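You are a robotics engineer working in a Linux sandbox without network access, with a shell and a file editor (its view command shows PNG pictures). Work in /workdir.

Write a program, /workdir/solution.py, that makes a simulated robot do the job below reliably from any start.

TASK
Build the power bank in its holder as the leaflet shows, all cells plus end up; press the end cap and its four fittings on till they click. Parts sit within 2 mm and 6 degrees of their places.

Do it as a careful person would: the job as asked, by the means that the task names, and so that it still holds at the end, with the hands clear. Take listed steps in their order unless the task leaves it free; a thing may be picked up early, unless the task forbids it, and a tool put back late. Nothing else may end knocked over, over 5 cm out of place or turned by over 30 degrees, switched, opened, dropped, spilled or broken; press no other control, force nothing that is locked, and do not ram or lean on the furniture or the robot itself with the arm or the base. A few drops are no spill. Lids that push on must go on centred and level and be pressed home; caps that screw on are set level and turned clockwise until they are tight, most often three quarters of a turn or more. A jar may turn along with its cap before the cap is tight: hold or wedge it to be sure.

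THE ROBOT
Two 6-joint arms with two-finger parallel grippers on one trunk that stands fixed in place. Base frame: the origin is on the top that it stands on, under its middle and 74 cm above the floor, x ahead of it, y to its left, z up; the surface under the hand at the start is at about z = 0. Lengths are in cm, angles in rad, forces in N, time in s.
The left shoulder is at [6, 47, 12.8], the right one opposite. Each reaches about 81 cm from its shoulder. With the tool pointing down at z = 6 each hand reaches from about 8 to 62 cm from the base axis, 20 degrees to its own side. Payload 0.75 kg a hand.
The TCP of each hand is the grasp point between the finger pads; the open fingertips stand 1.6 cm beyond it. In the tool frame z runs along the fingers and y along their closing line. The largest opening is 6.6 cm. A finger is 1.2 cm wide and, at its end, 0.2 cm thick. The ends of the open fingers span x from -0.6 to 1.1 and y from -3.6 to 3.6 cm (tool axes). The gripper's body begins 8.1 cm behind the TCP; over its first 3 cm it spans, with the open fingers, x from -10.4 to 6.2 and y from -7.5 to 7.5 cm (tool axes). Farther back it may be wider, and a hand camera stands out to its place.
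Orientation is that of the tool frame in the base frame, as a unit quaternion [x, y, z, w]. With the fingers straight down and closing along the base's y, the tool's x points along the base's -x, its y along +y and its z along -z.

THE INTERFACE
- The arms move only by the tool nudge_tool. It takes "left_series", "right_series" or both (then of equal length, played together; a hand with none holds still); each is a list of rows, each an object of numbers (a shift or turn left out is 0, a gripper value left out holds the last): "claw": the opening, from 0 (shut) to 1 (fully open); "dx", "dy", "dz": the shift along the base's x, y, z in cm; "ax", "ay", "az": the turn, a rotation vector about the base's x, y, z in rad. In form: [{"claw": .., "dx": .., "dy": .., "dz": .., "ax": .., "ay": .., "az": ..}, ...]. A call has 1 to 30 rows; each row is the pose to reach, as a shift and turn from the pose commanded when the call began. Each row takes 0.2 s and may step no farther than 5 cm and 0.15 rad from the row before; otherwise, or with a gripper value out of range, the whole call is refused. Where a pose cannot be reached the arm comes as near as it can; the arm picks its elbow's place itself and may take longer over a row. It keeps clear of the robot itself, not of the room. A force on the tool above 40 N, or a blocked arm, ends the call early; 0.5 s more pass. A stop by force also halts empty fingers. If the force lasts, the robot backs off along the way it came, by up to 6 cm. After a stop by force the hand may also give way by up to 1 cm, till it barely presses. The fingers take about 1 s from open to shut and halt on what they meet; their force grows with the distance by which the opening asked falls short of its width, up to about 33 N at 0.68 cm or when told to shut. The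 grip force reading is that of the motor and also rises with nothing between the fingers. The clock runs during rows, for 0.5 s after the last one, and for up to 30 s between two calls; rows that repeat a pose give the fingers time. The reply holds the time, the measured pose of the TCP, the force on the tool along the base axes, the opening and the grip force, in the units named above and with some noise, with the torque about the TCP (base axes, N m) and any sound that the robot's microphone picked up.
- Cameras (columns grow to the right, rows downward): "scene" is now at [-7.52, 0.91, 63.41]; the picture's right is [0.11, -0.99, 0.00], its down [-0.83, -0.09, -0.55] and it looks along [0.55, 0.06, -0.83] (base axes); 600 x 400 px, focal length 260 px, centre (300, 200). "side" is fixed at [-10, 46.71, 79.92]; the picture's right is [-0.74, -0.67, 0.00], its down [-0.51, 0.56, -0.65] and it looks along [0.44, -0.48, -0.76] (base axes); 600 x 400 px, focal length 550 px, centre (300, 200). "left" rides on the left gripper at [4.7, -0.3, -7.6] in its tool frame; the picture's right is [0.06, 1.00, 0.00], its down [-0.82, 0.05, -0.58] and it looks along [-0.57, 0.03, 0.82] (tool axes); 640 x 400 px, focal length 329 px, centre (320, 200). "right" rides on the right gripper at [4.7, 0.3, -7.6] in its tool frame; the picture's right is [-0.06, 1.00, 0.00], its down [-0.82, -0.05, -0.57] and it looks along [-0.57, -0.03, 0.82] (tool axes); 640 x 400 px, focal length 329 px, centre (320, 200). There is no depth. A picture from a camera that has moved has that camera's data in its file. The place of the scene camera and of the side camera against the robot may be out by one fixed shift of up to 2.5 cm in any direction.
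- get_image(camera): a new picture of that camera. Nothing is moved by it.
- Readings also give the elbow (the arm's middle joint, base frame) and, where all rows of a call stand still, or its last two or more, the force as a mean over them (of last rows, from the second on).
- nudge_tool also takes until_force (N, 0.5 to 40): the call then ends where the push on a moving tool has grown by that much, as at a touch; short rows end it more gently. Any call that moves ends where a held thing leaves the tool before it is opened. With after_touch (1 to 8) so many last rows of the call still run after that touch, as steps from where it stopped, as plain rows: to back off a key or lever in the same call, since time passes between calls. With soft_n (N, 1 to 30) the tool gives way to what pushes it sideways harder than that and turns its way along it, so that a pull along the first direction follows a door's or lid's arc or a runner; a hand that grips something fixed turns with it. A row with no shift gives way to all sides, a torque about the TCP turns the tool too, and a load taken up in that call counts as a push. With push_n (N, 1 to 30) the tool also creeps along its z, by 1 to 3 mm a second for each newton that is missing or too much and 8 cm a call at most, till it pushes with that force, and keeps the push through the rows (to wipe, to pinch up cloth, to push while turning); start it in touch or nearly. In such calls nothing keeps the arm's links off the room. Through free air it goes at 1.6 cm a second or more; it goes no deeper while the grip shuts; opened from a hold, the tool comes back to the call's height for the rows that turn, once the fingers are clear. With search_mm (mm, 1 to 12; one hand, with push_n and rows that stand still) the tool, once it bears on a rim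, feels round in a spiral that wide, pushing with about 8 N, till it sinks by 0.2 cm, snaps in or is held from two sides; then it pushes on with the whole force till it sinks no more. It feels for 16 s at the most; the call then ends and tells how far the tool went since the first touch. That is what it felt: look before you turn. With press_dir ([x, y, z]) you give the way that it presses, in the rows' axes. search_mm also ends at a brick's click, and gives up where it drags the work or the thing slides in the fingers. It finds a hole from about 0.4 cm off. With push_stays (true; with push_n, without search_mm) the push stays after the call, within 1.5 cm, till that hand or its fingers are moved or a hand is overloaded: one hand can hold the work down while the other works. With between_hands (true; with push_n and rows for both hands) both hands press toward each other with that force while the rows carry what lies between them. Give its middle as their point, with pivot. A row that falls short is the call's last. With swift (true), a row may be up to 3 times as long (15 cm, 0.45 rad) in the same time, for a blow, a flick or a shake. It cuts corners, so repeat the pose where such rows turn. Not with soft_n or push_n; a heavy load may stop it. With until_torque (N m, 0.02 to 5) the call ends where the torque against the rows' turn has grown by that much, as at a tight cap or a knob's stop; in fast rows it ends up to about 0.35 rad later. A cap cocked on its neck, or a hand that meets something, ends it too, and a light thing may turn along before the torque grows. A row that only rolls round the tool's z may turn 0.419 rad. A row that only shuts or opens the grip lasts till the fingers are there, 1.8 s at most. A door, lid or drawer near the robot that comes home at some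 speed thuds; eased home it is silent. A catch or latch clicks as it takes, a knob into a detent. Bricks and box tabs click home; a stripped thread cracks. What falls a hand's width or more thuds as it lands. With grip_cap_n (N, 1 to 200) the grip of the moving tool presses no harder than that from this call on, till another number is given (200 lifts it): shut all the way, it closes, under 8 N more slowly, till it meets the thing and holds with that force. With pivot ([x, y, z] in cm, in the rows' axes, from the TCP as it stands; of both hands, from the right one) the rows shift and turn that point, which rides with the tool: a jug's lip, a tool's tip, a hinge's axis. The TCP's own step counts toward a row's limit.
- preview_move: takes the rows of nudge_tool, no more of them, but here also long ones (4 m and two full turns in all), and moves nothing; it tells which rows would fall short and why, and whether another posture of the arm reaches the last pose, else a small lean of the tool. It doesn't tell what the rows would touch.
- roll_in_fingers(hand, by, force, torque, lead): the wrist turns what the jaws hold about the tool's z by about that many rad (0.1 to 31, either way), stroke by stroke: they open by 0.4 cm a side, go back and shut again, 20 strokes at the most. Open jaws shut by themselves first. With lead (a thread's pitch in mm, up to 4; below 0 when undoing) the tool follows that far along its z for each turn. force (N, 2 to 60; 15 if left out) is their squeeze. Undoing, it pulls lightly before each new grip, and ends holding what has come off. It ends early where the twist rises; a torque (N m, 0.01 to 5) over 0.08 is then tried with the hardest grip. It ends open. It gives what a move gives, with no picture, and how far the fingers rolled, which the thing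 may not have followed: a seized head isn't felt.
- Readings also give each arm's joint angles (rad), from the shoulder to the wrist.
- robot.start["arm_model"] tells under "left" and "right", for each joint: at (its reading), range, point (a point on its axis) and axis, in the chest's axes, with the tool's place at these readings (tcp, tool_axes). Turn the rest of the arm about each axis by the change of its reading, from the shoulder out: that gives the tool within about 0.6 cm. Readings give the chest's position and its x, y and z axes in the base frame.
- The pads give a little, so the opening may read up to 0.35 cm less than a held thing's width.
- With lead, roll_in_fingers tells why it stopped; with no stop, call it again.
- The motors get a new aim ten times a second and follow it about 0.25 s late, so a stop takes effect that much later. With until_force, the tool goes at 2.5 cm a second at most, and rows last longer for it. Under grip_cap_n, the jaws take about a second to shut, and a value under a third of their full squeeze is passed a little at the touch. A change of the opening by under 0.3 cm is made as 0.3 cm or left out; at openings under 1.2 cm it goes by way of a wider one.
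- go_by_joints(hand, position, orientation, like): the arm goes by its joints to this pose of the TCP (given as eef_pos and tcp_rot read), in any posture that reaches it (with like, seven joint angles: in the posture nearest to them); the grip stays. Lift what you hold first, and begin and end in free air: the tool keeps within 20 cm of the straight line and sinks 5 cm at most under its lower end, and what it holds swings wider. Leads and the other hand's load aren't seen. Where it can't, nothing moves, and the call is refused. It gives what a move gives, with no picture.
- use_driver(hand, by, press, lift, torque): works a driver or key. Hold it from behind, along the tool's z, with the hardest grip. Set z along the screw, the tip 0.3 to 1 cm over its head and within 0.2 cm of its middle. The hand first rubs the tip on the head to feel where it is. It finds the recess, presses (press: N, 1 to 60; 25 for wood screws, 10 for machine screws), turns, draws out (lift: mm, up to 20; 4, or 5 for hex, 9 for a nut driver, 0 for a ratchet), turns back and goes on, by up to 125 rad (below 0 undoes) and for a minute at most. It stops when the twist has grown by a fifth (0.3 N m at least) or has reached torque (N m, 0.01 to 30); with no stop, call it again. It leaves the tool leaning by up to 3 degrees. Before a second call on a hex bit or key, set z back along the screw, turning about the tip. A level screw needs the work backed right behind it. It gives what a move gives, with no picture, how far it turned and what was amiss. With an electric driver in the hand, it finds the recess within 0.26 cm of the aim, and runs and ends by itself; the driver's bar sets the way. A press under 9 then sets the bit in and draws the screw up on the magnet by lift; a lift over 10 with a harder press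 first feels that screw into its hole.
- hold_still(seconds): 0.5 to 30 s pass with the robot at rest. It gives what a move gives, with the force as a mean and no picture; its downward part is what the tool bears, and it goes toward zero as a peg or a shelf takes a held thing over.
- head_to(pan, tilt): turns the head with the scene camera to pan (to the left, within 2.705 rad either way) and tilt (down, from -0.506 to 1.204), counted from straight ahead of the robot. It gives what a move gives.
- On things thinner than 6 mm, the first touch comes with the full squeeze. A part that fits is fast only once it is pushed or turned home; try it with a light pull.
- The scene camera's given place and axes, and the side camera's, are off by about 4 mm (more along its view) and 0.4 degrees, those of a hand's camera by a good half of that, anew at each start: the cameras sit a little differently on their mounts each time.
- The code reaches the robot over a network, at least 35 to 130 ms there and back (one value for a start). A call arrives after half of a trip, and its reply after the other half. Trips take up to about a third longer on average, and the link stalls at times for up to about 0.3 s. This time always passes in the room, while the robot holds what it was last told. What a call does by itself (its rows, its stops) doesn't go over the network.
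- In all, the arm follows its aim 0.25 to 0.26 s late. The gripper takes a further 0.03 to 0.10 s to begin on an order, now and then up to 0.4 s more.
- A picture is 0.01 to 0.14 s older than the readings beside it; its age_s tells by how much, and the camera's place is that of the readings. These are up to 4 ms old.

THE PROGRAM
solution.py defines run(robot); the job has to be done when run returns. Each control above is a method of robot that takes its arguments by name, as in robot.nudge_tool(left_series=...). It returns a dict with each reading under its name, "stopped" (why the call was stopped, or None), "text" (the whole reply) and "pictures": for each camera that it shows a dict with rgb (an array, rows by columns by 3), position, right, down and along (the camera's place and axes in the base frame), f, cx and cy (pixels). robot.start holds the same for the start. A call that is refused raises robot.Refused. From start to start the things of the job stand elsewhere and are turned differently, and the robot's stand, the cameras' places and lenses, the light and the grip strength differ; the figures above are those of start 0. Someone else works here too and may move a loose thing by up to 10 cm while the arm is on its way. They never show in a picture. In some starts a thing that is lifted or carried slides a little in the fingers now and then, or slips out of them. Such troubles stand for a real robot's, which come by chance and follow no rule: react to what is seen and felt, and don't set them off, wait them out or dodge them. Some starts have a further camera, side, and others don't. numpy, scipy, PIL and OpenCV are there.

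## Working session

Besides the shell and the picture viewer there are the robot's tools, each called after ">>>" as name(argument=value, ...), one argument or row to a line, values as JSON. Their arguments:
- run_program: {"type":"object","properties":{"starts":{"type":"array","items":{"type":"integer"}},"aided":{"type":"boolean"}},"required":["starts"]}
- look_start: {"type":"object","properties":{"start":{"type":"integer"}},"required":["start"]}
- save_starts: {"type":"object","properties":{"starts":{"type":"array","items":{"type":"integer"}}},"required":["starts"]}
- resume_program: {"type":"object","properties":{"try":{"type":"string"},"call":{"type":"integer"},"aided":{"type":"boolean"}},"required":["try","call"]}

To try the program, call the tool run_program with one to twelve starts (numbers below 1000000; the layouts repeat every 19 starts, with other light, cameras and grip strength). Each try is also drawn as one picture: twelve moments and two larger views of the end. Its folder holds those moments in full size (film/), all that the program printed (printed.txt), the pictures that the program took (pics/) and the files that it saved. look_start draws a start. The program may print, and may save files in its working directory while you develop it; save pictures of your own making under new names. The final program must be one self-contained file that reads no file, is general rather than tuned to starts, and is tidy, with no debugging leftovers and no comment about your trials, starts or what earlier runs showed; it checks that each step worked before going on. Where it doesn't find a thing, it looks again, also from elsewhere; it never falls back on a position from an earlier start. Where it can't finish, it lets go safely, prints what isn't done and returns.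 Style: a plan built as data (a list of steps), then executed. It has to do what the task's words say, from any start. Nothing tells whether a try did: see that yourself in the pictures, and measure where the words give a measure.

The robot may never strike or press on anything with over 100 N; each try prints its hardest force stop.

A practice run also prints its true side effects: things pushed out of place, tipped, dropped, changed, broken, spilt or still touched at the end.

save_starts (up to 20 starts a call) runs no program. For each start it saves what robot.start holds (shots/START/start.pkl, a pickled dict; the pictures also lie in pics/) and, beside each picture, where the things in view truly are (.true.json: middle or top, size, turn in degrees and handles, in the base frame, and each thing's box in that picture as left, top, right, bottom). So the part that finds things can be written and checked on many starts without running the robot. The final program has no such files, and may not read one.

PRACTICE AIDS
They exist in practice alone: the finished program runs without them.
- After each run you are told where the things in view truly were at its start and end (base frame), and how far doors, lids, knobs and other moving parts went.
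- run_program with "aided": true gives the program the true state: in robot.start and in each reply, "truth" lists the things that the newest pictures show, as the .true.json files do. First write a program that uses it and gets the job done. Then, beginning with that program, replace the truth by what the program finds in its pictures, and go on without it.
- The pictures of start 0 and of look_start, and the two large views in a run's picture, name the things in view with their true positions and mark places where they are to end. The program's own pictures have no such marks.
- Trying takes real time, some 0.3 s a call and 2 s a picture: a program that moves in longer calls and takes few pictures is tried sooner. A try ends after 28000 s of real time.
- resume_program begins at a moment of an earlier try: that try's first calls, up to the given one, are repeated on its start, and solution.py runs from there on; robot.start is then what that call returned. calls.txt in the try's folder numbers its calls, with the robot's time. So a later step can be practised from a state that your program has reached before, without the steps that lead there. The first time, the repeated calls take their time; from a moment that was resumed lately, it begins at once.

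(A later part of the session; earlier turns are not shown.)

```bash
cd /workdir && cat src/55_space.py src/60_bench.py
```

```text
# ---------------------------------------------------------------- keeping clear

def lattice(xs, ys, zs, radius):
    points = np.stack(np.meshgrid(xs, ys, zs), -1).reshape(-1, 3)
    return np.c_[points, np.full(len(points), radius)]


def finger_balls():
    balls = []
    for z in (1.4, 0.8, 0.1, -0.7, -1.6, -2.5, -3.5, -5.0, -6.5):
        part = min((1.46 - z) / 5, 1.2)
        balls.append(lattice(np.linspace(-0.11 - 1.8 * part, 0.94 + 0.9 * part, 3), (0.5 * part + 0.1, 2.6 * part + 0.2), [z],
                             0.1 + 0.35 * part))
    return np.vstack(balls)


FINGER = finger_balls()
PALM = np.vstack([lattice((-2, 0, 2), np.linspace(-6.8, 6.8, 9), [-8.8], 1.4),
                  lattice((3.5, 5.3), (-1, 1), [-8.2], 1.6), lattice((-9.6, -7, -4.5), (-1.5, 1.5), (-11.3, -13.5), 1.6),
                  lattice([0], [0], (-12, -15, -18, -21), 4.5)])
POLE = [Thing(Kind('foot of the pole', (9.4, 9.4, 7), [Slab(disc(4.7), 0, 5, 'grey')], turns=0), np.eye(4)),
        Thing(Kind('pole', (6.4, 6.4, 70), [], turns=0), spin(EY, -5 * DEG))]


def room(arm, q, width, obstacles, load=None, table=True):
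    """How far the arm in posture q, with the points `load` in its tool frame, stays from the table and the obstacles."""
    T, _, joints = arm.chain.bent(q)
    finger = FINGER + (0, width / 2, 0, 0)
    balls = np.vstack([finger, finger * (1, -1, 1, 1), PALM] + ([] if load is None else [np.c_[load, load[:, 0] * 0]]))
    points = np.vstack([apply(T, balls[:, :3]), np.linspace(joints[2], joints[4], 7)])
    radii = np.r_[balls[:, 3], np.full(7, 4.0)]
    least = (points[:, 2] - radii).min() if table else 5.0
    for thing in obstacles:
        near = np.linalg.norm(points - thing.middle, axis=1) - radii < np.linalg.norm(thing.kind.size) / 2 + least
        if near.any():
            least = min(least, (thing.distance(points[near]) - radii[near]).min())
    return least


def lifted(arm, q, height):
    """Posture q with the arm swung up, at the shoulder while that leans forward, till the tool is that high."""
    q = q.copy()
    while arm.chain.tool(q)[2, 3] < height and q[2] > 0.4:
        q[1 if q[1] > -0.1 else 2] -= 0.02
        q[4] += 0.02 * (q[4] < 2.05)
    return q


def route(arm, goal, width, obstacles):
    """The lowest of some ways to the posture `goal` that keeps clear, or None."""
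    load = apply(arm.grip, arm.held.outline()) if arm.held else None
    ends = [room(arm, q, width, obstacles, load) for q in (arm.q, goal)]
    for margin, plumb in ((1.5, 0), (1.5, 3), (0.7, 0), (0.7, 3), (0.7, 7), (0.2, 7)):
        up, down = ([q] + (arm.line(raised(arm.chain.tool(q), plumb), q=q) if plumb else []) for q in (arm.q, goal))
        for height, drawn_in in ((0, 0), (11, 0), (14, 0), (18, 0), (23, 0), (18, 0.4), (25, 0.4), (25, -0.4)):
            vias = [lifted(arm, q, height) for q in (up[-1], down[-1])]
            if drawn_in:
                vias.insert(1, lifted(arm, sum(vias) / 2 + np.array([0, -0.7, 1, 0, -0.3, 0]) * drawn_in, height))
            path = list(up)
            for q in vias + down[-1:]:
                if np.abs(q - path[-1]).max() > 1e-6:
                    path += arm.arc(path[-1], q)
            path = path[1:] + down[-2::-1] or [goal]
            tips = np.array([arm.chain.tool(q)[:3, 3] for q in [arm.q] + path])
            away = [np.linalg.norm((tips[1:] - tip) * (1, 1, not plumb), axis=1) for tip in tips[[0, -1]]]
            needed = np.minimum(margin, np.minimum(*[end - 0.15 + 0.1 * margin * far for end, far in zip(ends, away)]))
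            if all(arm.chain.usable(q, 0) and room(arm, q, width, obstacles, load) >= need for q, need in zip(path, needed)):
                return path
    return None
# ---------------------------------------------------------------- the bench: what is where, and how the arms get there

def facing(rot, point, seen_at):
    """The tool's pose, turned as `rot`, that has the point at these tool coordinates."""
    return pose(point - rot[:3, :3] @ seen_at, rot[:3, :3])


class Bench:
    def __init__(self, robot):
        self.robot = robot
        self.arms = [Arm(robot, side) for side in ('left', 'right')]
        self.things = list(POLE)

    def all(self, kind):
        return [thing for thing in self.things if thing.kind is kind]

    def one(self, kind):
        return self.all(kind)[0]

    def others(self, *these):
        return [thing for thing in self.things if thing not in these]

    # -- moving

    def fits(self, arm, T, width, *ignored, load=None):
        """The room that the arm has at pose T; less than none if it is out of reach."""
        q = arm.chain.posture(T)
        return -9.0 if q is None else room(arm, q, width, self.others(arm.held, *ignored), load)

    def viewpoint(self, arm, T, point, seen_at):
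        """A free pose, turned much as T, that has the point near these tool coordinates; None if there is none."""
        outward = np.cross(unit((point - arm.chain.shoulder) * (1, 1, 0)), EZ)
        for farther in (0, 2, 4, 7):
            for lean in (0, 8, -8, 16, -16, 25, -25):
                look = facing(spin(outward, lean * DEG) @ T, point, np.add(seen_at, (-0.5 * farther, 0, farther)))
                if self.fits(arm, look, arm.full) > 1.0:
                    return look
        return None

    def first_view(self, arm, looks):
        """A list with a picture from the first of these poses that the open hand can get to."""
        for look in looks:
            if look is not None:
                try:
                    self.travel(arm, look, arm.full)
                    return [arm.view()]
                except NoWay:
                    pass
        return []

    def look_at(self, arm, T, point, seen_at):
        """A picture of the point, taken with the hand open and turned much as T."""
        for view in self.first_view(arm, [self.viewpoint(arm, T, point, seen_at)]):
            return view
        raise NoWay('the %s hand cannot get a view' % arm.side)

    def park(self, arm):
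        if np.linalg.norm(arm.T[:3, 3] - self.home(arm)[:3, 3]) > 6:
            self.go(arm, self.home(arm), None if arm.held else arm.full, 0)

    def travel(self, arm, T, width=None, rest=2):
        for other in self.arms:
            if other is not arm:
                self.park(other)
        self.go(arm, T, width, rest)

    def go(self, arm, T, width, rest):
        goal = arm.chain.posture(T)
        path = goal is not None and route(arm, goal, max(width or 0, arm.width), self.others(arm.held))
        if not path:
            raise NoWay('the %s arm has no free way' % arm.side)
        if width is not None:
            rest = max(rest, int(abs(width - arm.width) + 1) - len(path))
        if not arm.follow(path, width, rest):
            raise Trouble('the %s arm was stopped: %s' % (arm.side, arm.reply['stopped']))

    @staticmethod
    def home(arm):
        return tool_pose(arm.chain.shoulder * (1, 0.9, 0) + (18, 0, 24), 0)

    # -- measuring

    def locate(self, views, things, cm, deg, slide=0):
        """Fits the things, as one, to the views.  They may be off by these shifts and turns along and about the
        base axes.  Returns how well the views agree with the result."""
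        lead, view = things[0], views[-1]
        if slide:
            edges = [e for e in (Edges(view, thing, self.things) for thing in things) if len(e)]
            if not edges:
                return 0.0
            point = apply(edges[0].body.T, edges[0].p.mean(0))
            jump = pose(view.on_level(view.project(point) + best_slide(edges, slide)[0], point[2]) - point)
            for thing in things:
                thing.T = jump @ thing.T
        turns = np.broadcast_to(deg, 3) * (1, 1, lead.kind.turns > 0 or abs(lead.T[2, 2]) < 0.9)
        frees = [Free(things, pose(lead.middle), spread(cm, turns))]
        for v in views:
            apart = np.linalg.norm(gap6(v.T, view.T) * (0.01, 0.01, 0.01, 1, 1, 1))
            frees.append(Free([v], v.T, spread(0.01 + 0.15 * apart, 0.04 + 0.3 * apart)))
        poses = [v.T for v in views]
        edges = refine([(v, thing) for v in views for thing in things], frees, self.things,
                       (8, 6, 4, 3, 2, 2) if slide else (4, 3, 2, 2))
        count = sum(len(e) for e in edges)
        agreement = sum(e.agreement() * len(e) for e in edges) / count if count > 10 else 0.0
        for v, T in zip(views, poses):
            v.T = T
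        return agreement

    def calibrate(self, arm, first):
        """Looks at the holder from several sides and fits the errors of the arm's readings and of its camera's mount."""
        holder, base, chain, mount = self.one(HOLDER), self.one(BASE), arm.chain, arm.mount
        guess = holder.T
        ahead = arm.bearing(holder.pos)
        inward = np.sign(chain.shoulder[1])
        unsure = np.r_[chain.UNSURE, [0.25] * 3, [0.3 * DEG] * 3, np.array([3, 3, 0.1]) * (1 if first else 1e-4)]
        x, shots = np.zeros(len(unsure)), []

        def unpack(x):
            return x[:16], mount @ step6(x[16:22]), guess @ flat(x[22], x[23], 0, x[24])

        def misfit(x):
            errors, camera, place = unpack(x)
            found = [weight @ log6(inv(seen) @ inv(place) @ chain.bent(q, errors)[0] @ camera) for q, seen, weight, _ in shots]
            return np.concatenate(found + [shot[3].misfit(camera) * 0.7 for shot in shots[2:]] + [x / unsure])

        for heading, lean, height, width in ((10, 12, 20, 6.6), (0, 8, 11, 6.6), (50, 0, 10, 6.6), (100, -10, 10, 5.2),
                                             (-40, 10, 10, 6.6), (-85, -10, 10, 4), (0, 35, 10, 6.6), (-25, 20, 15, 2.5),
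                                             (10, 12, 20, 1)):
            aim = np.array([4.7 - (height + 7.6) * np.tan((21 if width > 4.5 else 14) * DEG), 0, height])
            options = [raised(facing(tool_pose((0, 0, 0), ahead + heading * DEG * inward, (lean + more) * DEG), base.middle, aim), up)
                       for up in (0, 2, 4) for more in (0, 8 if abs(heading) < 90 else -8)]
            T = next((T for T in options if self.fits(arm, T, arm.full) > 1.5), None)
            if T is None:
                continue
            self.travel(arm, T, width, rest=3)
            view = arm.view()
            du, dv = best_slide([Edges(view, thing, self.things) for thing in (holder, base)], (75, 40, 40, 14)[min(len(shots), 3)])[0] / view.f
            view.T = view.T @ step6(np.array([0, 0, 0, dv, -du, 0]))
            free, play = Free([view], view.T, spread(1, 3)), Free([base], base.T, spread((0.03, 0.03, 0), (0, 0, 0.2)))
            edges = refine([(view, holder), (view, base)], [free, play], self.things, (12, 9, 6, 4, 3, 2))
            if edges[0].agreement() < 0.6:
                continue
            weight = np.linalg.inv(np.linalg.cholesky(free.cov + spread(0.008, 0.03)))
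            shots.append((arm.q, inv(holder.T) @ view.T, weight, view.hand))
            for shot in shots[2:]:
                shot[3].measure(arm.mount, 9 if len(shots) < 6 else 4)
            x = least_squares(misfit, x, x_scale=unsure, loss='soft_l1', f_scale=1.5, max_nfev=12).x
            chain.errors, arm.mount, holder.T = unpack(x)
            base.T = raised(holder.T, 0.8)
        if len(shots) < 5:
            raise Trouble('the %s hand could not see the holder well enough' % arm.side)
```

```bash
cd /workdir && cat src/70_find.py
```

```text
# ---------------------------------------------------------------- finding things

# hue from, hue to, least saturation, least brightness
HUES = dict(wood=(18, 46, 0.22, 0.17), teal=(172, 203, 0.4, 0.1), green=(110, 172, 0.4, 0.12), blue=(203, 240, 0.5, 0.06),
            purple=(245, 300, 0.3, 0.12), red=(-20, 12, 0.5, 0.2), orange=(12, 36, 0.64, 0.2), yellow=(44, 70, 0.42, 0.25))
UNSEEN = Thing(Kind('what may stand there', (200, 200, 7.8), []), np.eye(4))


def colour_masks(rgb):
    """Which pixels have which colour, once the picture is balanced on the wood and the mat."""
    def sort(image):
        hue, saturation, value = cv2.split(cv2.cvtColor(image.astype(np.float32), cv2.COLOR_RGB2HSV))
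        masks = {name: ((hue - lo) % 360 < hi - lo) & (saturation > s) & (value > v) for name, (lo, hi, s, v) in HUES.items()}
        plain = ~np.any(list(masks.values()), axis=0)
        return dict(masks, plain=plain, dark=plain & (value < 0.32))

    rgb = cv2.GaussianBlur(rgb, (0, 0), 0.6)
    masks = sort(rgb)
    gains = np.vstack([rgb[masks['wood']] / (0.70, 0.59, 0.44), rgb[masks['teal']] / (0.18, 0.60, 0.66), (1, 1, 1)])
    return sort(rgb / np.median(gains, axis=0))


def hull(view, points):
    return cv2.convexHull(np.clip(view.project(points), -2000, 2000).astype(np.float32))[:, 0]


def along_sight(view, point, height):
    return view.on_level(view.project(point), height)


def covered(view, things):
    """The pixels that the fingers or these things take up."""
    mask = np.zeros(view.rgb.shape[:2], np.uint8)
    for thing in things:
        points = apply(thing.T, thing.outline() if thing.kind is LEAFLET else thing.kind.corners) if thing.slabs else []
        points = [p for p in points if (p - view.pos) @ view.T[:3, 2] > 1]
        if points:
            cv2.fillConvexPoly(mask, np.round(hull(view, points)).astype(np.int32), 1)
    mask = cv2.dilate(mask, np.ones((7, 7) if view.hand else (3, 3), np.uint8))
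    return (mask | view.hand.near if view.hand else mask) > 0


def in_work_area(points):
    x, y = points[..., 0], points[..., 1]
    return (x > -4) & (x < 61) & (y > -38) & (y < 52) & (np.hypot(x - 6, np.abs(y) - 47) > 17)


def best_match(view, evidence, kind, rest, point, patch, yaws):
    """The pose in which the kind's outline, resting like this near the point, covers the evidence best in that patch."""
    corners = apply(rest, kind.corners)
    scale = view.f / np.linalg.norm(point - view.pos)
    radius = np.linalg.norm(kind.size) / 2 * scale
    zoom = min(1.0, max(50 / radius, 8 / (np.sort(kind.size)[1] * scale)))
    pad = int(3 * radius * zoom) + 12
    image = cv2.resize(evidence, None, fx=zoom, fy=zoom, interpolation=cv2.INTER_AREA)
    image = cv2.copyMakeBorder(image, *[2 * pad] * 4, cv2.BORDER_CONSTANT, value=0.3)
    middle = point + EZ * corners[:, 2].max() / 2
    anchor, best = view.project(middle), (-1.0, None, 0.0)
    for yaw in yaws:
        T = flat(*point, yaw)
        outline = (hull(view, apply(T, corners)) - anchor) * zoom
        lead = np.clip(np.ceil(4 - outline.min(0)).astype(int), 0, pad)
        inside = np.zeros(np.clip(outline.max(0) + lead + 5, 1, 2 * pad).astype(int)[::-1], np.uint8)
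        cv2.fillConvexPoly(inside, np.round((outline + lead) * 16).astype(np.int32), 1, shift=4)
        ring = cv2.dilate(inside, np.ones((7, 7), np.uint8)) - inside
        template = (inside / max(inside.sum(), 1) - 0.6 * ring / max(ring.sum(), 1)).astype(np.float32)
        (x0, y0), (x1, y1) = np.round(np.clip(patch, 0, view.size - 1) * zoom).astype(int) + 2 * pad - lead
        window = image[y0:y1 + inside.shape[0], x0:x1 + inside.shape[1]]
        _, score, _, at = cv2.minMaxLoc(cv2.matchTemplate(window, template, cv2.TM_CCORR))
        if score > best[0]:
            pixel = (np.add(at, (x0, y0)) + lead - 2 * pad + 0.5) / zoom - 0.5
            best = score, pose(view.on_level(pixel, middle[2]) - middle) @ T @ rest, yaw
    return best


def guesses(view, kind, things, near=None):
    """For each patch of the kind's colour and each way that it can rest: its likeliest pose there, with a score."""
    if view.masks is None:
        view.masks = colour_masks(view.rgb)
    hidden = covered(view, [t for t in things if t.kind is not MAT and not (t.kind is RACK and kind is CELL)])
    places = view.on_level(np.indices(view.size).T, 1.0)
    scale = view.f / np.linalg.norm((view.on_level(view.centre, 0) if near is None else near) - view.pos)
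    area = np.sort(kind.size)[1] * max(kind.size) * scale ** 2
    mask = view.masks[kind.colour].astype(np.uint8)
    contours, tree = cv2.findContours(mask, cv2.RETR_CCOMP, cv2.CHAIN_APPROX_SIMPLE)
    for k, contour in enumerate(contours):
        if tree[0, k, 3] >= 0 and cv2.contourArea(contour) < 0.5 * area:
            cv2.fillPoly(mask, [contour], 1)
    mask = cv2.morphologyEx(mask, cv2.MORPH_OPEN, np.ones((5, 5) if view.hand else (3, 3), np.uint8))
    evidence = np.where(hidden, 0.3, mask).astype(np.float32)
    wanted = in_work_area(places) & (near is None or np.linalg.norm(places - near, axis=2) < 5 + max(kind.size) / 2)
    count, _, boxes, centres = cv2.connectedComponentsWithStats(mask * (wanted & ~hidden))
    margin = np.array([[-1], [1]]) * area ** 0.5 * 0.4
    for k, rest in product(np.flatnonzero(boxes[1:, 4] > 0.12 * area) + 1, kind.rests):
        patch, point = np.array([boxes[k, :2], boxes[k, :2] + boxes[k, 2:4]]), view.on_level(centres[k], 1) - 0.7 * EZ
        alike = not kind.turns and abs(rest[2, 2]) > 0.99
        score, T, yaw = best_match(view, evidence, kind, rest, point, patch + margin, np.arange(-180, -179 if alike else 0, 6) * DEG)
        if score > 0.3:
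            middle = apply(T, (0, 0, kind.size[2] / 2))
            yaws = yaw + np.arange(-6, -5 if alike else 6.1, 1.5) * DEG
            yield best_match(view, evidence, kind, rest, np.r_[middle[:2], 0.3], view.project(middle) + margin, yaws)[:2]


def plus_mark(view, cell, end, scene):
    """How red the middle of an end of the cell (1: its top, 0: its foot) is; None if the view does not show it well."""
    centre, outward = apply(cell.T, (0, 0, end * CELL.size[2])), cell.T[:3, 2] * (2 * end - 1)
    points = centre + np.vstack([disc(r, n=16) for r in (0.05, 0.12, 0.19, 0.26)]) @ cell.T[:3, :2].T
    uv = view.project(points)
    reach = view.look(uv, scene)[0]
    if unit(view.pos - centre) @ outward < 0.4 or not view.inside(uv).all() or reach.min() < (centre - view.pos) @ view.T[:3, 2] - 1:
        return None
    rgb = view.sample(uv[None])[0]
    redness = rgb[:, 0] / (rgb[:, 1:].mean(1) + 0.03)
    return np.percentile(redness, 90) / np.percentile(redness, 15)


class Finder(Bench):
    """Keeps track of where the things are.  `wanted` tells how many there are of each kind."""

    def __init__(self, robot, wanted):
        super().__init__(robot)
        self.wanted = dict(sorted({RACK: 1, **wanted}.items(), key=lambda item: -sum(item[0].size)))
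        self.head = np.eye(4)

    def levels(self, thing):
        """The heights on which the thing may rest where it is: table, mat, stands, or in or on the rack."""
        def inset(under):
            return (np.array(under.kind.size) / 2 - np.abs(apply(inv(under.T), thing.middle)))[:2].min()

        if thing.kind is not RACK and any(inset(rack) > 0 for rack in self.all(RACK)):
            return [0.62, 1.8]
        on_mat = inset(self.one(MAT))
        possible = {0.0: on_mat < 0.6, 0.3: on_mat > -0.6, 1.0: thing.kind in (STRIP, BOARD, GAUGE, CAP)}
        return [level for level in possible if possible[level]]

    def settle(self, views, thing, cm):
        """Fits the thing freely, then as resting level on the ground if it seems to.  Returns how well that agrees."""
        agreement = self.locate(views, [thing], (cm, cm, 0.3), 6)
        loose, kind = thing.T, thing.kind
        up = EZ - loose[:3, 2] * loose[2, 2]
        if kind.turns or abs(loose[2, 2]) > 0.7:
            axis = np.abs(loose[2, :3]).argmax()
            up = loose[:3, axis] * np.sign(loose[2, axis])
        if unit(up)[2] > np.cos((3 + 6 / max(kind.size)) * DEG):
            rest = kind.resting(pose(rot=turn(np.cross(unit(up), EZ)) @ loose[:3, :3]))
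            height = apply(rest, (0, 0, kind.size[2] / 2))[2]
            ground = min(self.levels(thing), key=lambda level: abs(level + height - thing.middle[2]))
            thing.T = shift(*along_sight(views[-1], thing.middle, ground + height)[:2], ground) @ rest
            level = self.locate(views, [thing], (0.2, 0.2, 0.06), (0.5, 0.5, 3))
            if level > agreement - 0.12:
                return level + 0.03
        thing.T = loose
        lowest = apply(loose, kind.corners)[:, 2].min()
        return agreement - 0.05 - 0.6 * max(min(abs(lowest - level) for level in [0.0, *self.levels(thing)]) - 0.12, 0)

    def identify(self, views, kind, near=None):
        """Adds a thing of this kind that the views show; tells whether there was one."""
        found = [(*guess, view) for view in views for guess in guesses(view, kind, self.things, near)]
        best, best_mark = None, 1.1
        for score, T, view in sorted(found, key=lambda guess: -guess[0])[:3 + 2 * len(kind.rests)]:
            middle = Thing(kind, T).middle
            levels = [0.3] if near is None else self.levels(Thing(kind, T))
            for level, flip in product(levels, (0, np.pi)[:1 + (kind in (BOARD, CAP))]):
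                thing = Thing(kind, pose(along_sight(view, middle, middle[2] + level - 0.3) - middle) @ T @ spin(EZ, flip))
                if near is None:
                    mark = score + self.locate(views, [thing], (1, 1, 0), (0, 0, 2))
                else:
                    mark = 0.5 * score + self.settle(views, thing, 0.4) + 0.08 * (thing.T[2, 2] > 0.9)
                if mark > best_mark and all(t.distance(thing.middle[None])[0] > 0 for t in self.all(kind)):
                    best, best_mark = thing, mark
        self.things += [best] if best else []
        return best is not None

    def overview(self):
        """A picture from the head with both arms out of the way."""
        for arm in self.arms:
            self.park(arm)
        view = View(self.robot.get_image(camera='scene')['pictures']['scene'])
        view.T = self.head @ view.T
        return view

    def find_fixtures(self):
        """Finds mat, leaflet, holder and rack from the head, and calibrates both arms on the holder."""
        for pan, tilt in ((0, 1.0), (0.25, 0.9), (-0.25, 0.9), (0, 1.15)):
            self.robot.head_to(pan=pan, tilt=tilt)
            view, self.things = self.overview(), list(POLE)
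            if all([self.identify([view], kind) for kind in (MAT, LEAFLET, HOLDER)]):
                break
        else:
            raise Trouble('the mat, the leaflet or the holder is not to be seen')
        self.identify([view], RACK)
        fixtures, holder = self.others(*POLE), self.one(HOLDER)
        frees = [Free([thing], pose(thing.pos), spread((2, 2, 0), (0, 0, 2))) for thing in fixtures]
        refine([(view, thing) for thing in fixtures], frees + [Free([view], pose(view.pos), spread((0, 0, 1.5), 0.1))], self.things)
        base, seen = Thing(BASE, raised(holder.T, 0.8)), holder.T
        base.built = True
        self.things.append(base)
        with self.high_up():
            for arm in self.arms:
                self.calibrate(arm, arm is self.arms[0])
        for body in (view, *[thing for thing in fixtures if thing is not holder]):
            body.T = holder.T @ inv(seen) @ body.T
        self.head = view.T @ inv(view.read)

    @contextmanager
    def high_up(self):
        """Keeps the arms above anything that may stand on the table."""
        for arm in self.arms:
            if arm.T[2, 3] < 11:
                arm.follow(arm.line(raised(arm.T, 11 - arm.T[2, 3]), 1.5))
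        self.things.append(UNSEEN)
        try:
            yield
        finally:
            self.things.remove(UNSEEN)

    def missing(self):
        return [kind for kind, count in self.wanted.items() if len(self.all(kind)) < count]

    def clue(self, view, visited):
        """Where the picture most plainly shows something that no known thing accounts for; None if nowhere."""
        picture = np.round(view.rgb * 255).astype(np.uint8)
        ground = cv2.medianBlur(picture, 25).astype(np.float32)
        odd = cv2.GaussianBlur(np.linalg.norm(picture - ground, axis=2) / (np.linalg.norm(ground, axis=2) + 20), (0, 0), 1.0)
        masks, places = colour_masks(view.rgb), view.on_level(np.indices(view.size).T, 1.0)
        coloured = np.any([masks[kind.colour] for kind in self.missing()], axis=0)
        score = (np.minimum(odd, 0.5) + 0.3 * coloured) * (odd > 0.2) * in_work_area(places)
        score[covered(view, [thing for thing in self.things if thing.kind not in (MAT, RACK)])] = 0
        for point in visited:
            score[np.linalg.norm(places - point, axis=2) < 4] = 0
        if not score.any():
            return None
        score -= (score > 0) * 0.002 * np.linalg.norm(places - visited[-1], axis=2) if visited else 0
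        return places[np.unravel_index(score.argmax(), score.shape)]

    def search(self, first=None):
        """Looks till all parts are known: at the given point, then where the head sees something, then everywhere."""
        visited, overview = [], None
        raster = [p for p in lattice(np.arange(2, 58, 9.0), np.arange(-34, 48, 9.0), [1], 0)[:, :3] if in_work_area(p)]
        with self.high_up():
            while [kind for kind in self.missing() if kind is not RACK]:
                point = None if visited else first
                if point is None and len(visited) < 30:
                    overview = overview or self.overview()
                    point = self.clue(overview, visited)
                if point is None:
                    raster = [p for p in raster if min(np.linalg.norm(p - q) for q in visited + [np.full(3, 99)]) > 4]
                    if not raster:
                        raise Trouble('the %s is nowhere to be seen' % self.missing()[-1].name)
                    point = raster[0]
                visited.append(point)
                self.examine(point)

    def examine(self, point):
        """Looks at a place steeply and at a slant, and brings up to date what is known to lie there."""
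        arms = sorted(self.arms, key=lambda arm: np.linalg.norm(point - arm.chain.shoulder))
        for arm, heading in product(arms, (0, 30, -30, 60, -60, 90, -90)):
            T = tool_pose(point, arm.bearing(point) + heading * DEG * np.sign(arm.chain.shoulder[1]))
            looks = [self.viewpoint(arm, T, point, seen_at) for seen_at in ((-12, -1.5, 11), (-2, 1.5, 12))]
            if all(look is not None for look in looks):
                views = [view for look in looks for view in self.first_view(arm, [look])]
                if len(views) == 2:
                    return self.take_stock(views, point)

    def take_stock(self, views, point):
        for thing in self.others(*POLE, UNSEEN):
            if thing.built or thing.kind in (HOLDER, LEAFLET) or thing.distance(point[None])[0] > 5:
                continue
            T, edges = thing.T, [Edges(view, thing, self.things) for view in views]
            if min(map(len, edges)) > (60 if thing.kind in (MAT, RACK) else 15):
                if self.locate(views, [thing], (0.3, 0.3, 0), (0, 0, 0.1 if thing.kind is MAT else 2)) < 0.4:
                    thing.T = T
                    self.things = self.others(thing) if thing.kind is not MAT else self.things
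        kinds = self.missing()
        while any([self.identify(views, kind, point) for kind in kinds]):
            kinds = self.missing()

    def read_poles(self, cell, views):
        """Turns the cell's pose end for end if the views show that its plus end is the other one.
        Tells whether they show an end at all."""
        for end in (1, 0):
            marks = [mark for mark in (plus_mark(view, cell, end, self.things) for view in views) if mark is not None]
            if marks:
                if (max(marks) > 1.3) != end:
                    cell.T = cell.T @ shift(z=CELL.size[2]) @ spin(EX, np.pi)
                return True
        return False

    def look_at_end(self, cell):
        """Finds out which end of a lying cell is plus."""
        arms = sorted(self.arms, key=lambda arm: np.linalg.norm(cell.middle - arm.chain.shoulder))
        for arm, askew, end in product(arms, (0, 25, -25, 45, -45), (0, 1)):
            point, inward = apply(cell.T, (0, 0, end * CELL.size[2])), cell.T[:3, 2] * (1 - 2 * end)
            T = tool_pose(point, np.arctan2(inward[1], inward[0]) + askew * DEG)
            views = self.first_view(arm, [self.viewpoint(arm, T, point, (-7, 0, 5))])
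            if views and self.locate(views, [cell], (0.5, 0.5, 0.06), (0.5, 0.5, 6), slide=20) < 0.5:
                raise Trouble('the cell is not where it was', cell)
            if self.read_poles(cell, views):
                return
        raise Trouble('neither end of a lying cell can be seen')
```

```bash
cd /workdir && cat src/80_skills.py src/90_plan.py src/95_run.py
```

```text
# ---------------------------------------------------------------- picking and placing

PAD = np.array([0.42, 0.0, 1.1])
TIPS = Fingers.RIM[1:3]
LOOKS = (-3.5, 2.5, 9.0), (-2.5, -2.0, 6.5)
MISSES = np.array([(0, 0), (0, 0), (1, 0), (-1, 0), (0, 1), (0, -1), (0, 0), (1, 1), (-1, -1), (1, -1), (-1, 1)]) * 0.05


def grasp(tip, heading, lean):
    """The tool's pose in the frame of an upright part that it grips with the fingertips at that height."""
    rot = tool_pose((0, 0, 0), heading, lean)
    tips, pad = apply(rot, TIPS), apply(rot, PAD)
    return pose((-pad[0], -pad[1], tip - tips[:, 2].min())) @ rot


def upright(T):
    """The tool's pose T with its fingers pointing nearly straight down."""
    heading = np.arctan2(-T[0, 1], T[1, 1])
    lean = np.arcsin(T[:2, 2] @ (np.cos(heading), np.sin(heading)))
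    return tool_pose(T[:3, 3], heading, np.clip(lean, -6 * DEG, 26 * DEG))


@dataclass
class Move:
    """How a thing is carried: `hold` is the tool's pose in the thing's frame, `turn` the thing's pose in that of
    its goal, `span` its width between the fingers and `gap` how much wider they open."""
    arm: Arm
    thing: Thing
    hold: np.ndarray
    turn: np.ndarray
    span: float
    gap: float = 1.4

    def tool_for(self, goal):
        return goal @ self.turn @ inv(self.arm.grip)


class Builder(Finder):

    def support(self, step):
        return [thing for kind in step.on for thing in self.all(kind) if thing.built]

    def goal(self, step):
        return self.support(step)[0].T @ shift(*step.at)

    def rate(self, move):
        """How good a way to pick the thing up this is; sets the gap of the fingers."""
        arm, T = move.arm, move.thing.T @ move.hold
        q = arm.chain.posture(T)
        if q is None or arm.chain.posture(raised(T, 3.5)) is None:
            return -np.inf
        scores = {}
        for gap in (1.4, 0.7):
            space = room(arm, q, move.span + gap, self.others(move.thing, *self.all(MAT)))
            scores[gap] = min(space, 0.8) * 3 + gap if space > -0.12 else -np.inf
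        move.gap = max(scores, key=scores.get)
        return scores[move.gap] + 3 * min(q[2], 0.9) - 0.5 * abs(q[5] + 0.3) - 2 * max(q[4] - 1.9, 0)

    def choose(self, things, goal):
        """The best way to bring one of the things, which all stand upright, to the goal; None if there is none."""
        best, best_score = None, -np.inf
        for thing, arm in product(things, self.arms):
            kind = thing.kind
            tip = max(kind.tip, 0.06) if thing.pos[2] < 0.65 else kind.tip
            away = 0.0 if goal[:3, 0] @ (goal[:3, 3] - arm.chain.shoulder) > 0 else np.pi
            for rank, lean in enumerate(kind.leans):
                at_goal = goal @ grasp(tip, away, lean * DEG)
                q = arm.chain.posture(raised(at_goal, 4.5))
                if q is None or arm.chain.posture(at_goal) is None:
                    continue
                for angle in np.arange(kind.turns or 12) * 2 * np.pi / (kind.turns or 12):
                    move = Move(arm, thing, grasp(tip, away + angle, lean * DEG), spin(EZ, -angle), kind.size[1])
                    score = self.rate(move) - 0.4 * rank + 4 * min(q[2], 0.9)
                    if score > best_score:
                        best, best_score = move, score
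        return best

    def righting_moves(self, thing):
        """The ways to grip a thing such that the wrist can turn it upright, or on its side if it is upside down."""
        kind, up = thing.kind, thing.T[2, :3]
        if kind.turns or abs(up[2]) > 0.95:
            axes = [spin(EZ, angle)[:3, 0] for angle in np.arange(0, 360, 90 if kind.turns else 45) * DEG]
        else:
            axes = [unit(np.cross(EZ, up)) * sign for sign in (1, -1)]
        height = min(kind.tip + 0.4, kind.size[2] - 0.2)
        for axis in axes:
            span = np.abs(axis) @ kind.size if kind.turns else kind.size[0]
            rests = [np.eye(4)] if up[2] > -0.35 else [spin(axis, sign * np.pi / 2) for sign in (1, -1)] * (kind.size[0] < 3)
            if abs(axis @ up) > 0.25 or span > 5:
                continue
            across = thing.T[:3, :3] @ axis
            point = apply(thing.T, (0, 0, kind.size[2] - height if up[2] < -0.35 and kind is CELL else height))
            for rest, lean in product(map(kind.resting, rests), range(-60, 61, 15)):
                hold = inv(thing.T) @ facing(tool_pose((0, 0, 0), np.arctan2(-across[0], across[1]), lean * DEG), point, PAD)
                steepness = [-(T @ hold)[2, 2] for T in (thing.T, rest)]
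                if min(steepness) > 0.45:
                    tips = [apply(T @ hold, TIPS)[:, 2].min() - apply(T, kind.corners)[:, 2].min() for T in (thing.T, rest)]
                    hold = hold @ shift(z=min(0, *[(tip - 0.08) / steep for tip, steep in zip(tips, steepness)]))
                    for arm in self.arms:
                        yield Move(arm, thing, hold, rest, span), min(steepness)

    def spot(self, move):
        """A free place on the bare table where the hand can set the thing down; None if there is none."""
        arm, thing, hold = move.arm, move.thing, move.turn @ move.hold
        points = lattice(np.arange(2, 50, 3.0), np.arange(-39, 46, 3.0), [0], 0)[:, :3]
        points = points[in_work_area(points)]
        radius = np.hypot(*apply(move.turn, thing.kind.corners)[:, :2].T).max()
        for other in self.others(thing):
            points = points[other.distance(points) > radius + {MAT: 1.5, HOLDER: 10}.get(other.kind, 5)]
        reach = np.linalg.norm(points - arm.chain.shoulder * (1, 1, 0), axis=1)
        cost = np.linalg.norm(points - thing.pos, axis=1) + 2 * np.abs(reach - 36)
        for point in points[np.argsort(cost)][:25]:
            outward = arm.bearing(point) - np.arctan2(-hold[0, 1], hold[1, 1])
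            for angle in (0, -45, 45, -90, 90, -135, 135):
                goal = flat(*point, outward + angle * DEG)
                q = arm.chain.posture(goal @ hold)
                if (q is not None and arm.chain.usable(q, 0.2) and arm.chain.posture(raised(goal @ hold, 5)) is not None
                        and room(arm, q, arm.full, self.others(thing), table=False) > 2
                        and room(arm, q, move.span, []) > -0.12):
                    return goal
        return None

    def stand_up(self, thing):
        """Sets the thing down on a free spot, where it can be gripped as it has to be."""
        if thing.kind is CELL and abs(thing.T[2, 2]) < 0.7:
            self.look_at_end(thing)
        rated = [(self.rate(move) + 6 * steepness, move) for move, steepness in self.righting_moves(thing)]
        for score, move in sorted(rated, key=lambda pair: -pair[0])[:12]:
            goal = self.spot(move) if score > -np.inf else None
            if goal is not None:
                self.pick(move)
                return self.set_down(move, goal)
        raise NoWay('there is no way to grip the %s' % thing.kind.name)

    def set_down(self, move, goal):
        arm = move.arm
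        self.travel(arm, raised(move.tool_for(goal), 2.5))
        heights = (1.7, 1.1, 0.6) if self.check_grip(arm, arm.view()) else (2.2,)
        T, foot = move.tool_for(goal), apply(arm.grip @ inv(move.turn), (0, 0, 0))
        self.lower(arm, T, foot, heights, 1.0, 0.3, 0)
        arm.send([(0, 0, self.sink(arm, T, foot, 0, patience=1)[1], 0, 0, 0)])
        move.thing.T = flat(*apply(arm.T, foot)[:2], 0, yaw_of(goal)) @ move.turn
        self.release(move, 1.6)

    @staticmethod
    def lower(arm, T, point, heights, across, along, radius):
        """Comes down in steps to the last height over T, and starts anew until all that lies within `radius` of
        the point is off by less than `across` sideways and `along` in height."""
        for attempt in range(5):
            if attempt:
                arm.follow(arm.line(raised(T, heights[0] + 0.9), 0.6))
                arm.follow(arm.line(raised(T, heights[0] + 0.4), 0.6))
            error = arm.error(T, point)
            for k, height in enumerate(heights):
                askew = max(abs(error[5]) * radius / 0.02, np.linalg.norm(error[3:]) / (0.55 * DEG)) > 1
                error = arm.steer(raised(T, height), point, k == 0 or askew and k < len(heights) - 1, 1 if k < 2 else 0.7)
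            if max((np.hypot(*error[:2]) + radius * abs(error[5])) / across, abs(error[2]) / along) < 1 + 0.2 * attempt:
                return

    @staticmethod
    def sink(arm, T, point, depth, patience=2):
        """Goes down toward T till the point gets no lower.  Returns how high over T it rests, and how far the
        aim has gone on beyond that."""
        error, stalls, owed = arm.error(T, point), 0, 0.0
        height = -error[2]
        while stalls < patience and height > -0.35:
            guided = not stalls and 0.9 < height < depth - 0.6
            stride = 0.5 if guided else 0.2
            askew = guided and height > 2 and np.linalg.norm(error[3:]) > 0.8 * DEG
            error = arm.steer(raised(T, height - stride), point, askew, 0.5)
            height -= stride + error[2]
            stalls, owed = (stalls + 1, owed - error[2]) if -error[2] > 0.7 * stride else (0, max(-error[2], 0))
        return height, owed

    def pick(self, move):
        arm, thing, views = move.arm, move.thing, []
        gone = Trouble('the %s is not where it was' % thing.kind.name, thing)
        for seen_at in LOOKS:
            T = thing.T @ move.hold
            views.append(self.look_at(arm, upright(T), apply(T, PAD), seen_at))
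            if self.locate(views, [thing], (0.5, 0.5, 0.1), (1, 1, 6), slide=25 * (len(views) == 1)) < 0.55:
                raise gone
        self.settle(views, thing, 0.2)
        T = thing.T @ move.hold
        self.travel(arm, raised(T, 3.4), move.span + move.gap, rest=0)
        arm.follow(arm.line(raised(T, 2.3), 0.6), rest=1)
        views.append(arm.view())
        self.locate(views, [thing], (0.3, 0.3, 0.06), (0.5, 0.5, 3))
        if Edges(views[-1], thing, self.things).agreement() < 0.4:
            raise gone
        axis = thing.T[:3, 2]
        if thing.kind is CELL and self.read_poles(thing, views) and thing.T[:3, 2] @ axis < 0:
            raise Trouble('the cell is the other way round')
        self.lower(arm, thing.T @ move.hold, PAD, (1.7, 1.0, 0.45, 0), 0.16, 0.05 + 0.04 * thing.kind.size[2], 1.0)
        arm.relax()
        arm.jaws(0)
        if abs(arm.width - move.span + 0.15) > 0.4:
            self.release(move, move.gap)
            raise Trouble('the fingers missed the %s' % thing.kind.name, thing)
        grip = inv(arm.T) @ thing.T
        grip[1, 3] -= apply(grip, apply(move.hold, PAD) * (1, 0, 1))[1]
        arm.held, arm.grip, arm.settled, self.carried = thing, grip, grip, move
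        arm.follow(arm.line(raised(arm.T, 4.0), 0.8), rest=2)
        self.watch_grip(arm)

    def watch_grip(self, arm):
        """A picture, in which the held thing has been measured."""
        view = arm.view()
        if not self.check_grip(arm, view):
            raise Trouble('the %s has slipped in the fingers' % arm.held.kind.name, arm.held)
        return view

    def check_grip(self, arm, view):
        """Measures how the thing sits in the fingers.  One picture tells little about its range, so that is taken
        from how it sat before, unless it has slid.  Tells whether the thing was found there."""
        thing, about, camera = arm.held, arm.T @ pose(PAD), view.T
        before, ray = arm.T @ arm.settled, unit(apply(about, (0, 0, 0)) - view.pos)
        unsure = spread(0, 0) + block_diag(np.outer(ray, ray) * (0.2 / max(thing.kind.size)) ** 2, np.zeros((3, 3)))

        def fit(T, cm, deg):
            thing.T = T
            frees = [Free([thing], about, spread((cm, 0.02, 1.5 * cm), (0.4, deg, 0.4))), Free([view], pose(view.pos), unsure)]
            agreement = refine([(view, thing)], frees, self.things, (6, 4, 3, 2))[0].agreement()
            view.T = camera
            return agreement, thing.T

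        agreement, T = fit(before, 0.05, 2.5)
        if agreement < 0.8:
            thing.T = before
            slid = motions(about, np.arange(-1.05, 1.1, 0.15), 0, np.arange(-0.6, 1.7, 0.15), 0, np.arange(-20, 21, 2) * DEG, 0)
            for guess in best_few(Edges(view, thing, self.things), slid @ before, 2.5, 5):
                agreement, T = max((agreement + 0.02, T), fit(guess, 0.2, 5), key=lambda found: found[0])
        if agreement < 0.5 or arm.width < 0.3:
            thing.T = before
            return False
        thing.T, arm.grip = T, inv(arm.T) @ T
        if np.linalg.norm(apply(T, thing.outline()) - apply(before, thing.outline()), axis=1).max() > 0.2:
            arm.settled = arm.grip
        return True

    def aim(self, move, step):
        """Measures the held thing against its place from both sides and from right above.  Returns the tool's goal."""
        arm, support, views, marks = move.arm, self.support(step), [], []
        top = max(t.pos[2] + t.kind.size[2] for t in self.things if t.built)
        clear = max(top - self.goal(step)[2, 3] + 1.2, step.depth + 2.0)
        beside = pose(support[0].T[:3, :3] @ (step.beside, 0, 0))

        def measure():
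            views.append(self.watch_grip(arm))
            marks.append(self.locate(views, support, (0.1, 0.1, 0.04), (0.05, 0.05, 0.4), slide=10 * (len(views) == 1)))

        for back, aside in ((4.0, 3.5), (2.0, -3.5)):
            T = move.tool_for(self.goal(step))
            options = [raised(pose(unit(T[:3, 0] * (1, 1, 0)) * (back + more) + T[:3, 1] * aside * part) @ T, clear)
                       for more, part in ((0, 1), (2, 1), (2, 0.6))]
            T = next((T for T in options if self.fits(arm, T, arm.width, load=apply(arm.grip, arm.held.outline())) > 0.8), None)
            if T is not None:
                self.travel(arm, T)
                measure()
        T = beside @ move.tool_for(self.goal(step))
        self.travel(arm, raised(T, clear), rest=0)
        arm.follow(arm.line(raised(T, step.depth + 2.0), 0.7), rest=1)
        measure()
        if max(marks) < 0.45:
            raise Trouble('the place for the %s cannot be seen' % step.kind.name)
        return move.tool_for(self.goal(step))

    def insert(self, move, step):
        """Brings the held thing down to its seat, again and again if it lands on the rim."""
        arm, kind = move.arm, step.kind
        for miss in MISSES:
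            T = pose(self.goal(step)[:3, :2] @ miss) @ self.aim(move, step)
            foot, arm.clicked = arm.grip[:3, 3], False
            self.lower(arm, raised(T, step.depth), foot, (1.4, 1.0, 0.7, 0.45, 0.2), 0.06, 0.25, kind.size[0] / 2 * (kind.turns > 0))
            height, owed = self.sink(arm, T, foot, step.depth)
            seated = height < min(0.6 * step.depth, 0.35)
            if step.click and seated:
                arm.press()
            arm.send([(0, 0, owed, 0, 0, 0)])
            if arm.clicked if step.click else seated:
                return
            arm.follow(arm.line(raised(T, step.depth + 2.2), 0.6))
        raise Trouble('the %s does not go in' % kind.name)

    @staticmethod
    def release(move, gap):
        arm = move.arm
        arm.held = None
        arm.jaws(move.span + gap)
        arm.follow(arm.line(raised(arm.T, 3.0), 0.8))

    def inspect(self, move, step):
        """Looks whether the thing sits at its place."""
        arm, thing, T, views = move.arm, move.thing, self.goal(step) @ move.turn @ move.hold, []
        thing.T = self.goal(step) @ move.turn
        for seen_at in LOOKS:
            views.append(self.look_at(arm, T, apply(T, PAD), seen_at))
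            self.locate(views, [thing, *self.support(step)], 0.1, (0.05, 0.05, 0.4), slide=10 * (len(views) == 1))
            agreement = self.locate(views, [thing], 0.2, 3)
        self.locate(views, self.support(step), 0.05, (0.05, 0.05, 0.3))
        goal = self.goal(step) @ move.turn
        off = np.linalg.norm(thing.middle - apply(goal, (0, 0, thing.kind.size[2] / 2)))
        thing.built = agreement > 0.55 and off < step.play and np.linalg.norm(gap6(goal, thing.T)[3:]) < 3.5 * DEG
        if not thing.built:
            raise Trouble('the %s does not sit right' % thing.kind.name, None if agreement > 0.55 else thing)
        thing.T = level(thing.T @ inv(move.turn))

    def fetch(self, step):
        """Picks up a part for the step, after standing one up if need be."""
        loose = [thing for thing in self.all(step.kind) if not thing.built]
        for _ in range(4):
            move = self.choose([thing for thing in loose if tilt_of(thing.T) < 0.3], self.goal(step))
            if move:
                self.pick(move)
                return move
            for thing in sorted(loose, key=lambda thing: -thing.T[2, 2]):
                with suppress(NoWay):
                    self.stand_up(thing)
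                    break
        raise Trouble('there is no way to grip the %s' % step.kind.name)

    def empty_hands(self):
        """Puts down whatever is still in the fingers."""
        for arm in self.arms:
            if arm.held and arm.width > 0.3:
                arm.follow(arm.line(raised(arm.T, 3.0), 0.8))
                goal = self.spot(self.carried)
                if goal is None:
                    raise Trouble('there is no room to put the %s down' % arm.held.kind.name)
                self.set_down(self.carried, goal)
            arm.held = None

    def do(self, step):
        """Carries out one step of the plan, and tries again when it goes wrong."""
        place = None
        for attempt in range(8):
            try:
                self.search(place)
                move = self.fetch(step)
                self.insert(move, step)
                self.release(move, 0.8)
                return self.inspect(move, step)
            except Trouble as trouble:
                print('%s; trying again' % trouble)
                lost = trouble.lost or next((arm.held for arm in self.arms if arm.held and arm.width <= 0.3), None)
                self.empty_hands()
                place = np.r_[lost.middle[:2], 1.0] if lost else None
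                self.things = self.others(lost)
        raise Trouble('too many tries have failed')
# ---------------------------------------------------------------- the plan

@dataclass
class Step:
    """A part goes to `at` in the frame of the first of the parts `on`, guided over the last `depth` of its way down.
    It comes down `beside` that place while a neighbour is in the way, and may end off by `play`."""
    kind: Kind
    on: tuple
    at: tuple
    depth: float
    click: bool = False
    beside: float = 0.0
    play: float = 0.18


PLAN = [*[Step(CELL, (BASE,), (x, 0, 0.4), 2.0, beside=-0.4, play=0.35) for x in BORES[::-1]],
        Step(SPACER, (BASE, CELL), (0, 0, 6.25), 0.7, play=0.22),
        Step(STRIP, (SPACER,), (0, 0, 0.84), 0.55),
        Step(BOARD, (SPACER, STRIP), (0, 0, 1.1), 0.3),
        Step(GAUGE, (BOARD,), (WINDOW, 0, 0.16), 0.25, play=0.13),
        Step(SLEEVE, (SPACER, BOARD, GAUGE), (0, 0, -5.0), 6.4, play=0.25),
        Step(CAP, (SLEEVE,), (0, 0, 6.95), 0.4, True),
        Step(RED, (CAP,), (BUTTON, 0, 0.47), 0.55, True),
        Step(YELLOW, (CAP,), (LENS, 0, 0.47), 0.55, True),
        *[Step(COVER, (CAP,), (x, 0, 0.47), 0.55, True) for x in PORTS]]
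def run(robot):
    builder, done = Builder(robot, Counter(step.kind for step in PLAN)), 0
    try:
        builder.find_fixtures()
        for step in PLAN:
            builder.do(step)
            done += 1
        print('The power bank is built.')
    except (Trouble, robot.Refused) as trouble:
        print('Stopped: %s.  Not done: %s.' % (trouble, ', '.join(step.kind.name for step in PLAN[done:])))
    for finish in (builder.empty_hands, *[partial(builder.park, arm) for arm in builder.arms]):
        with suppress(Trouble, robot.Refused):
            finish()
```

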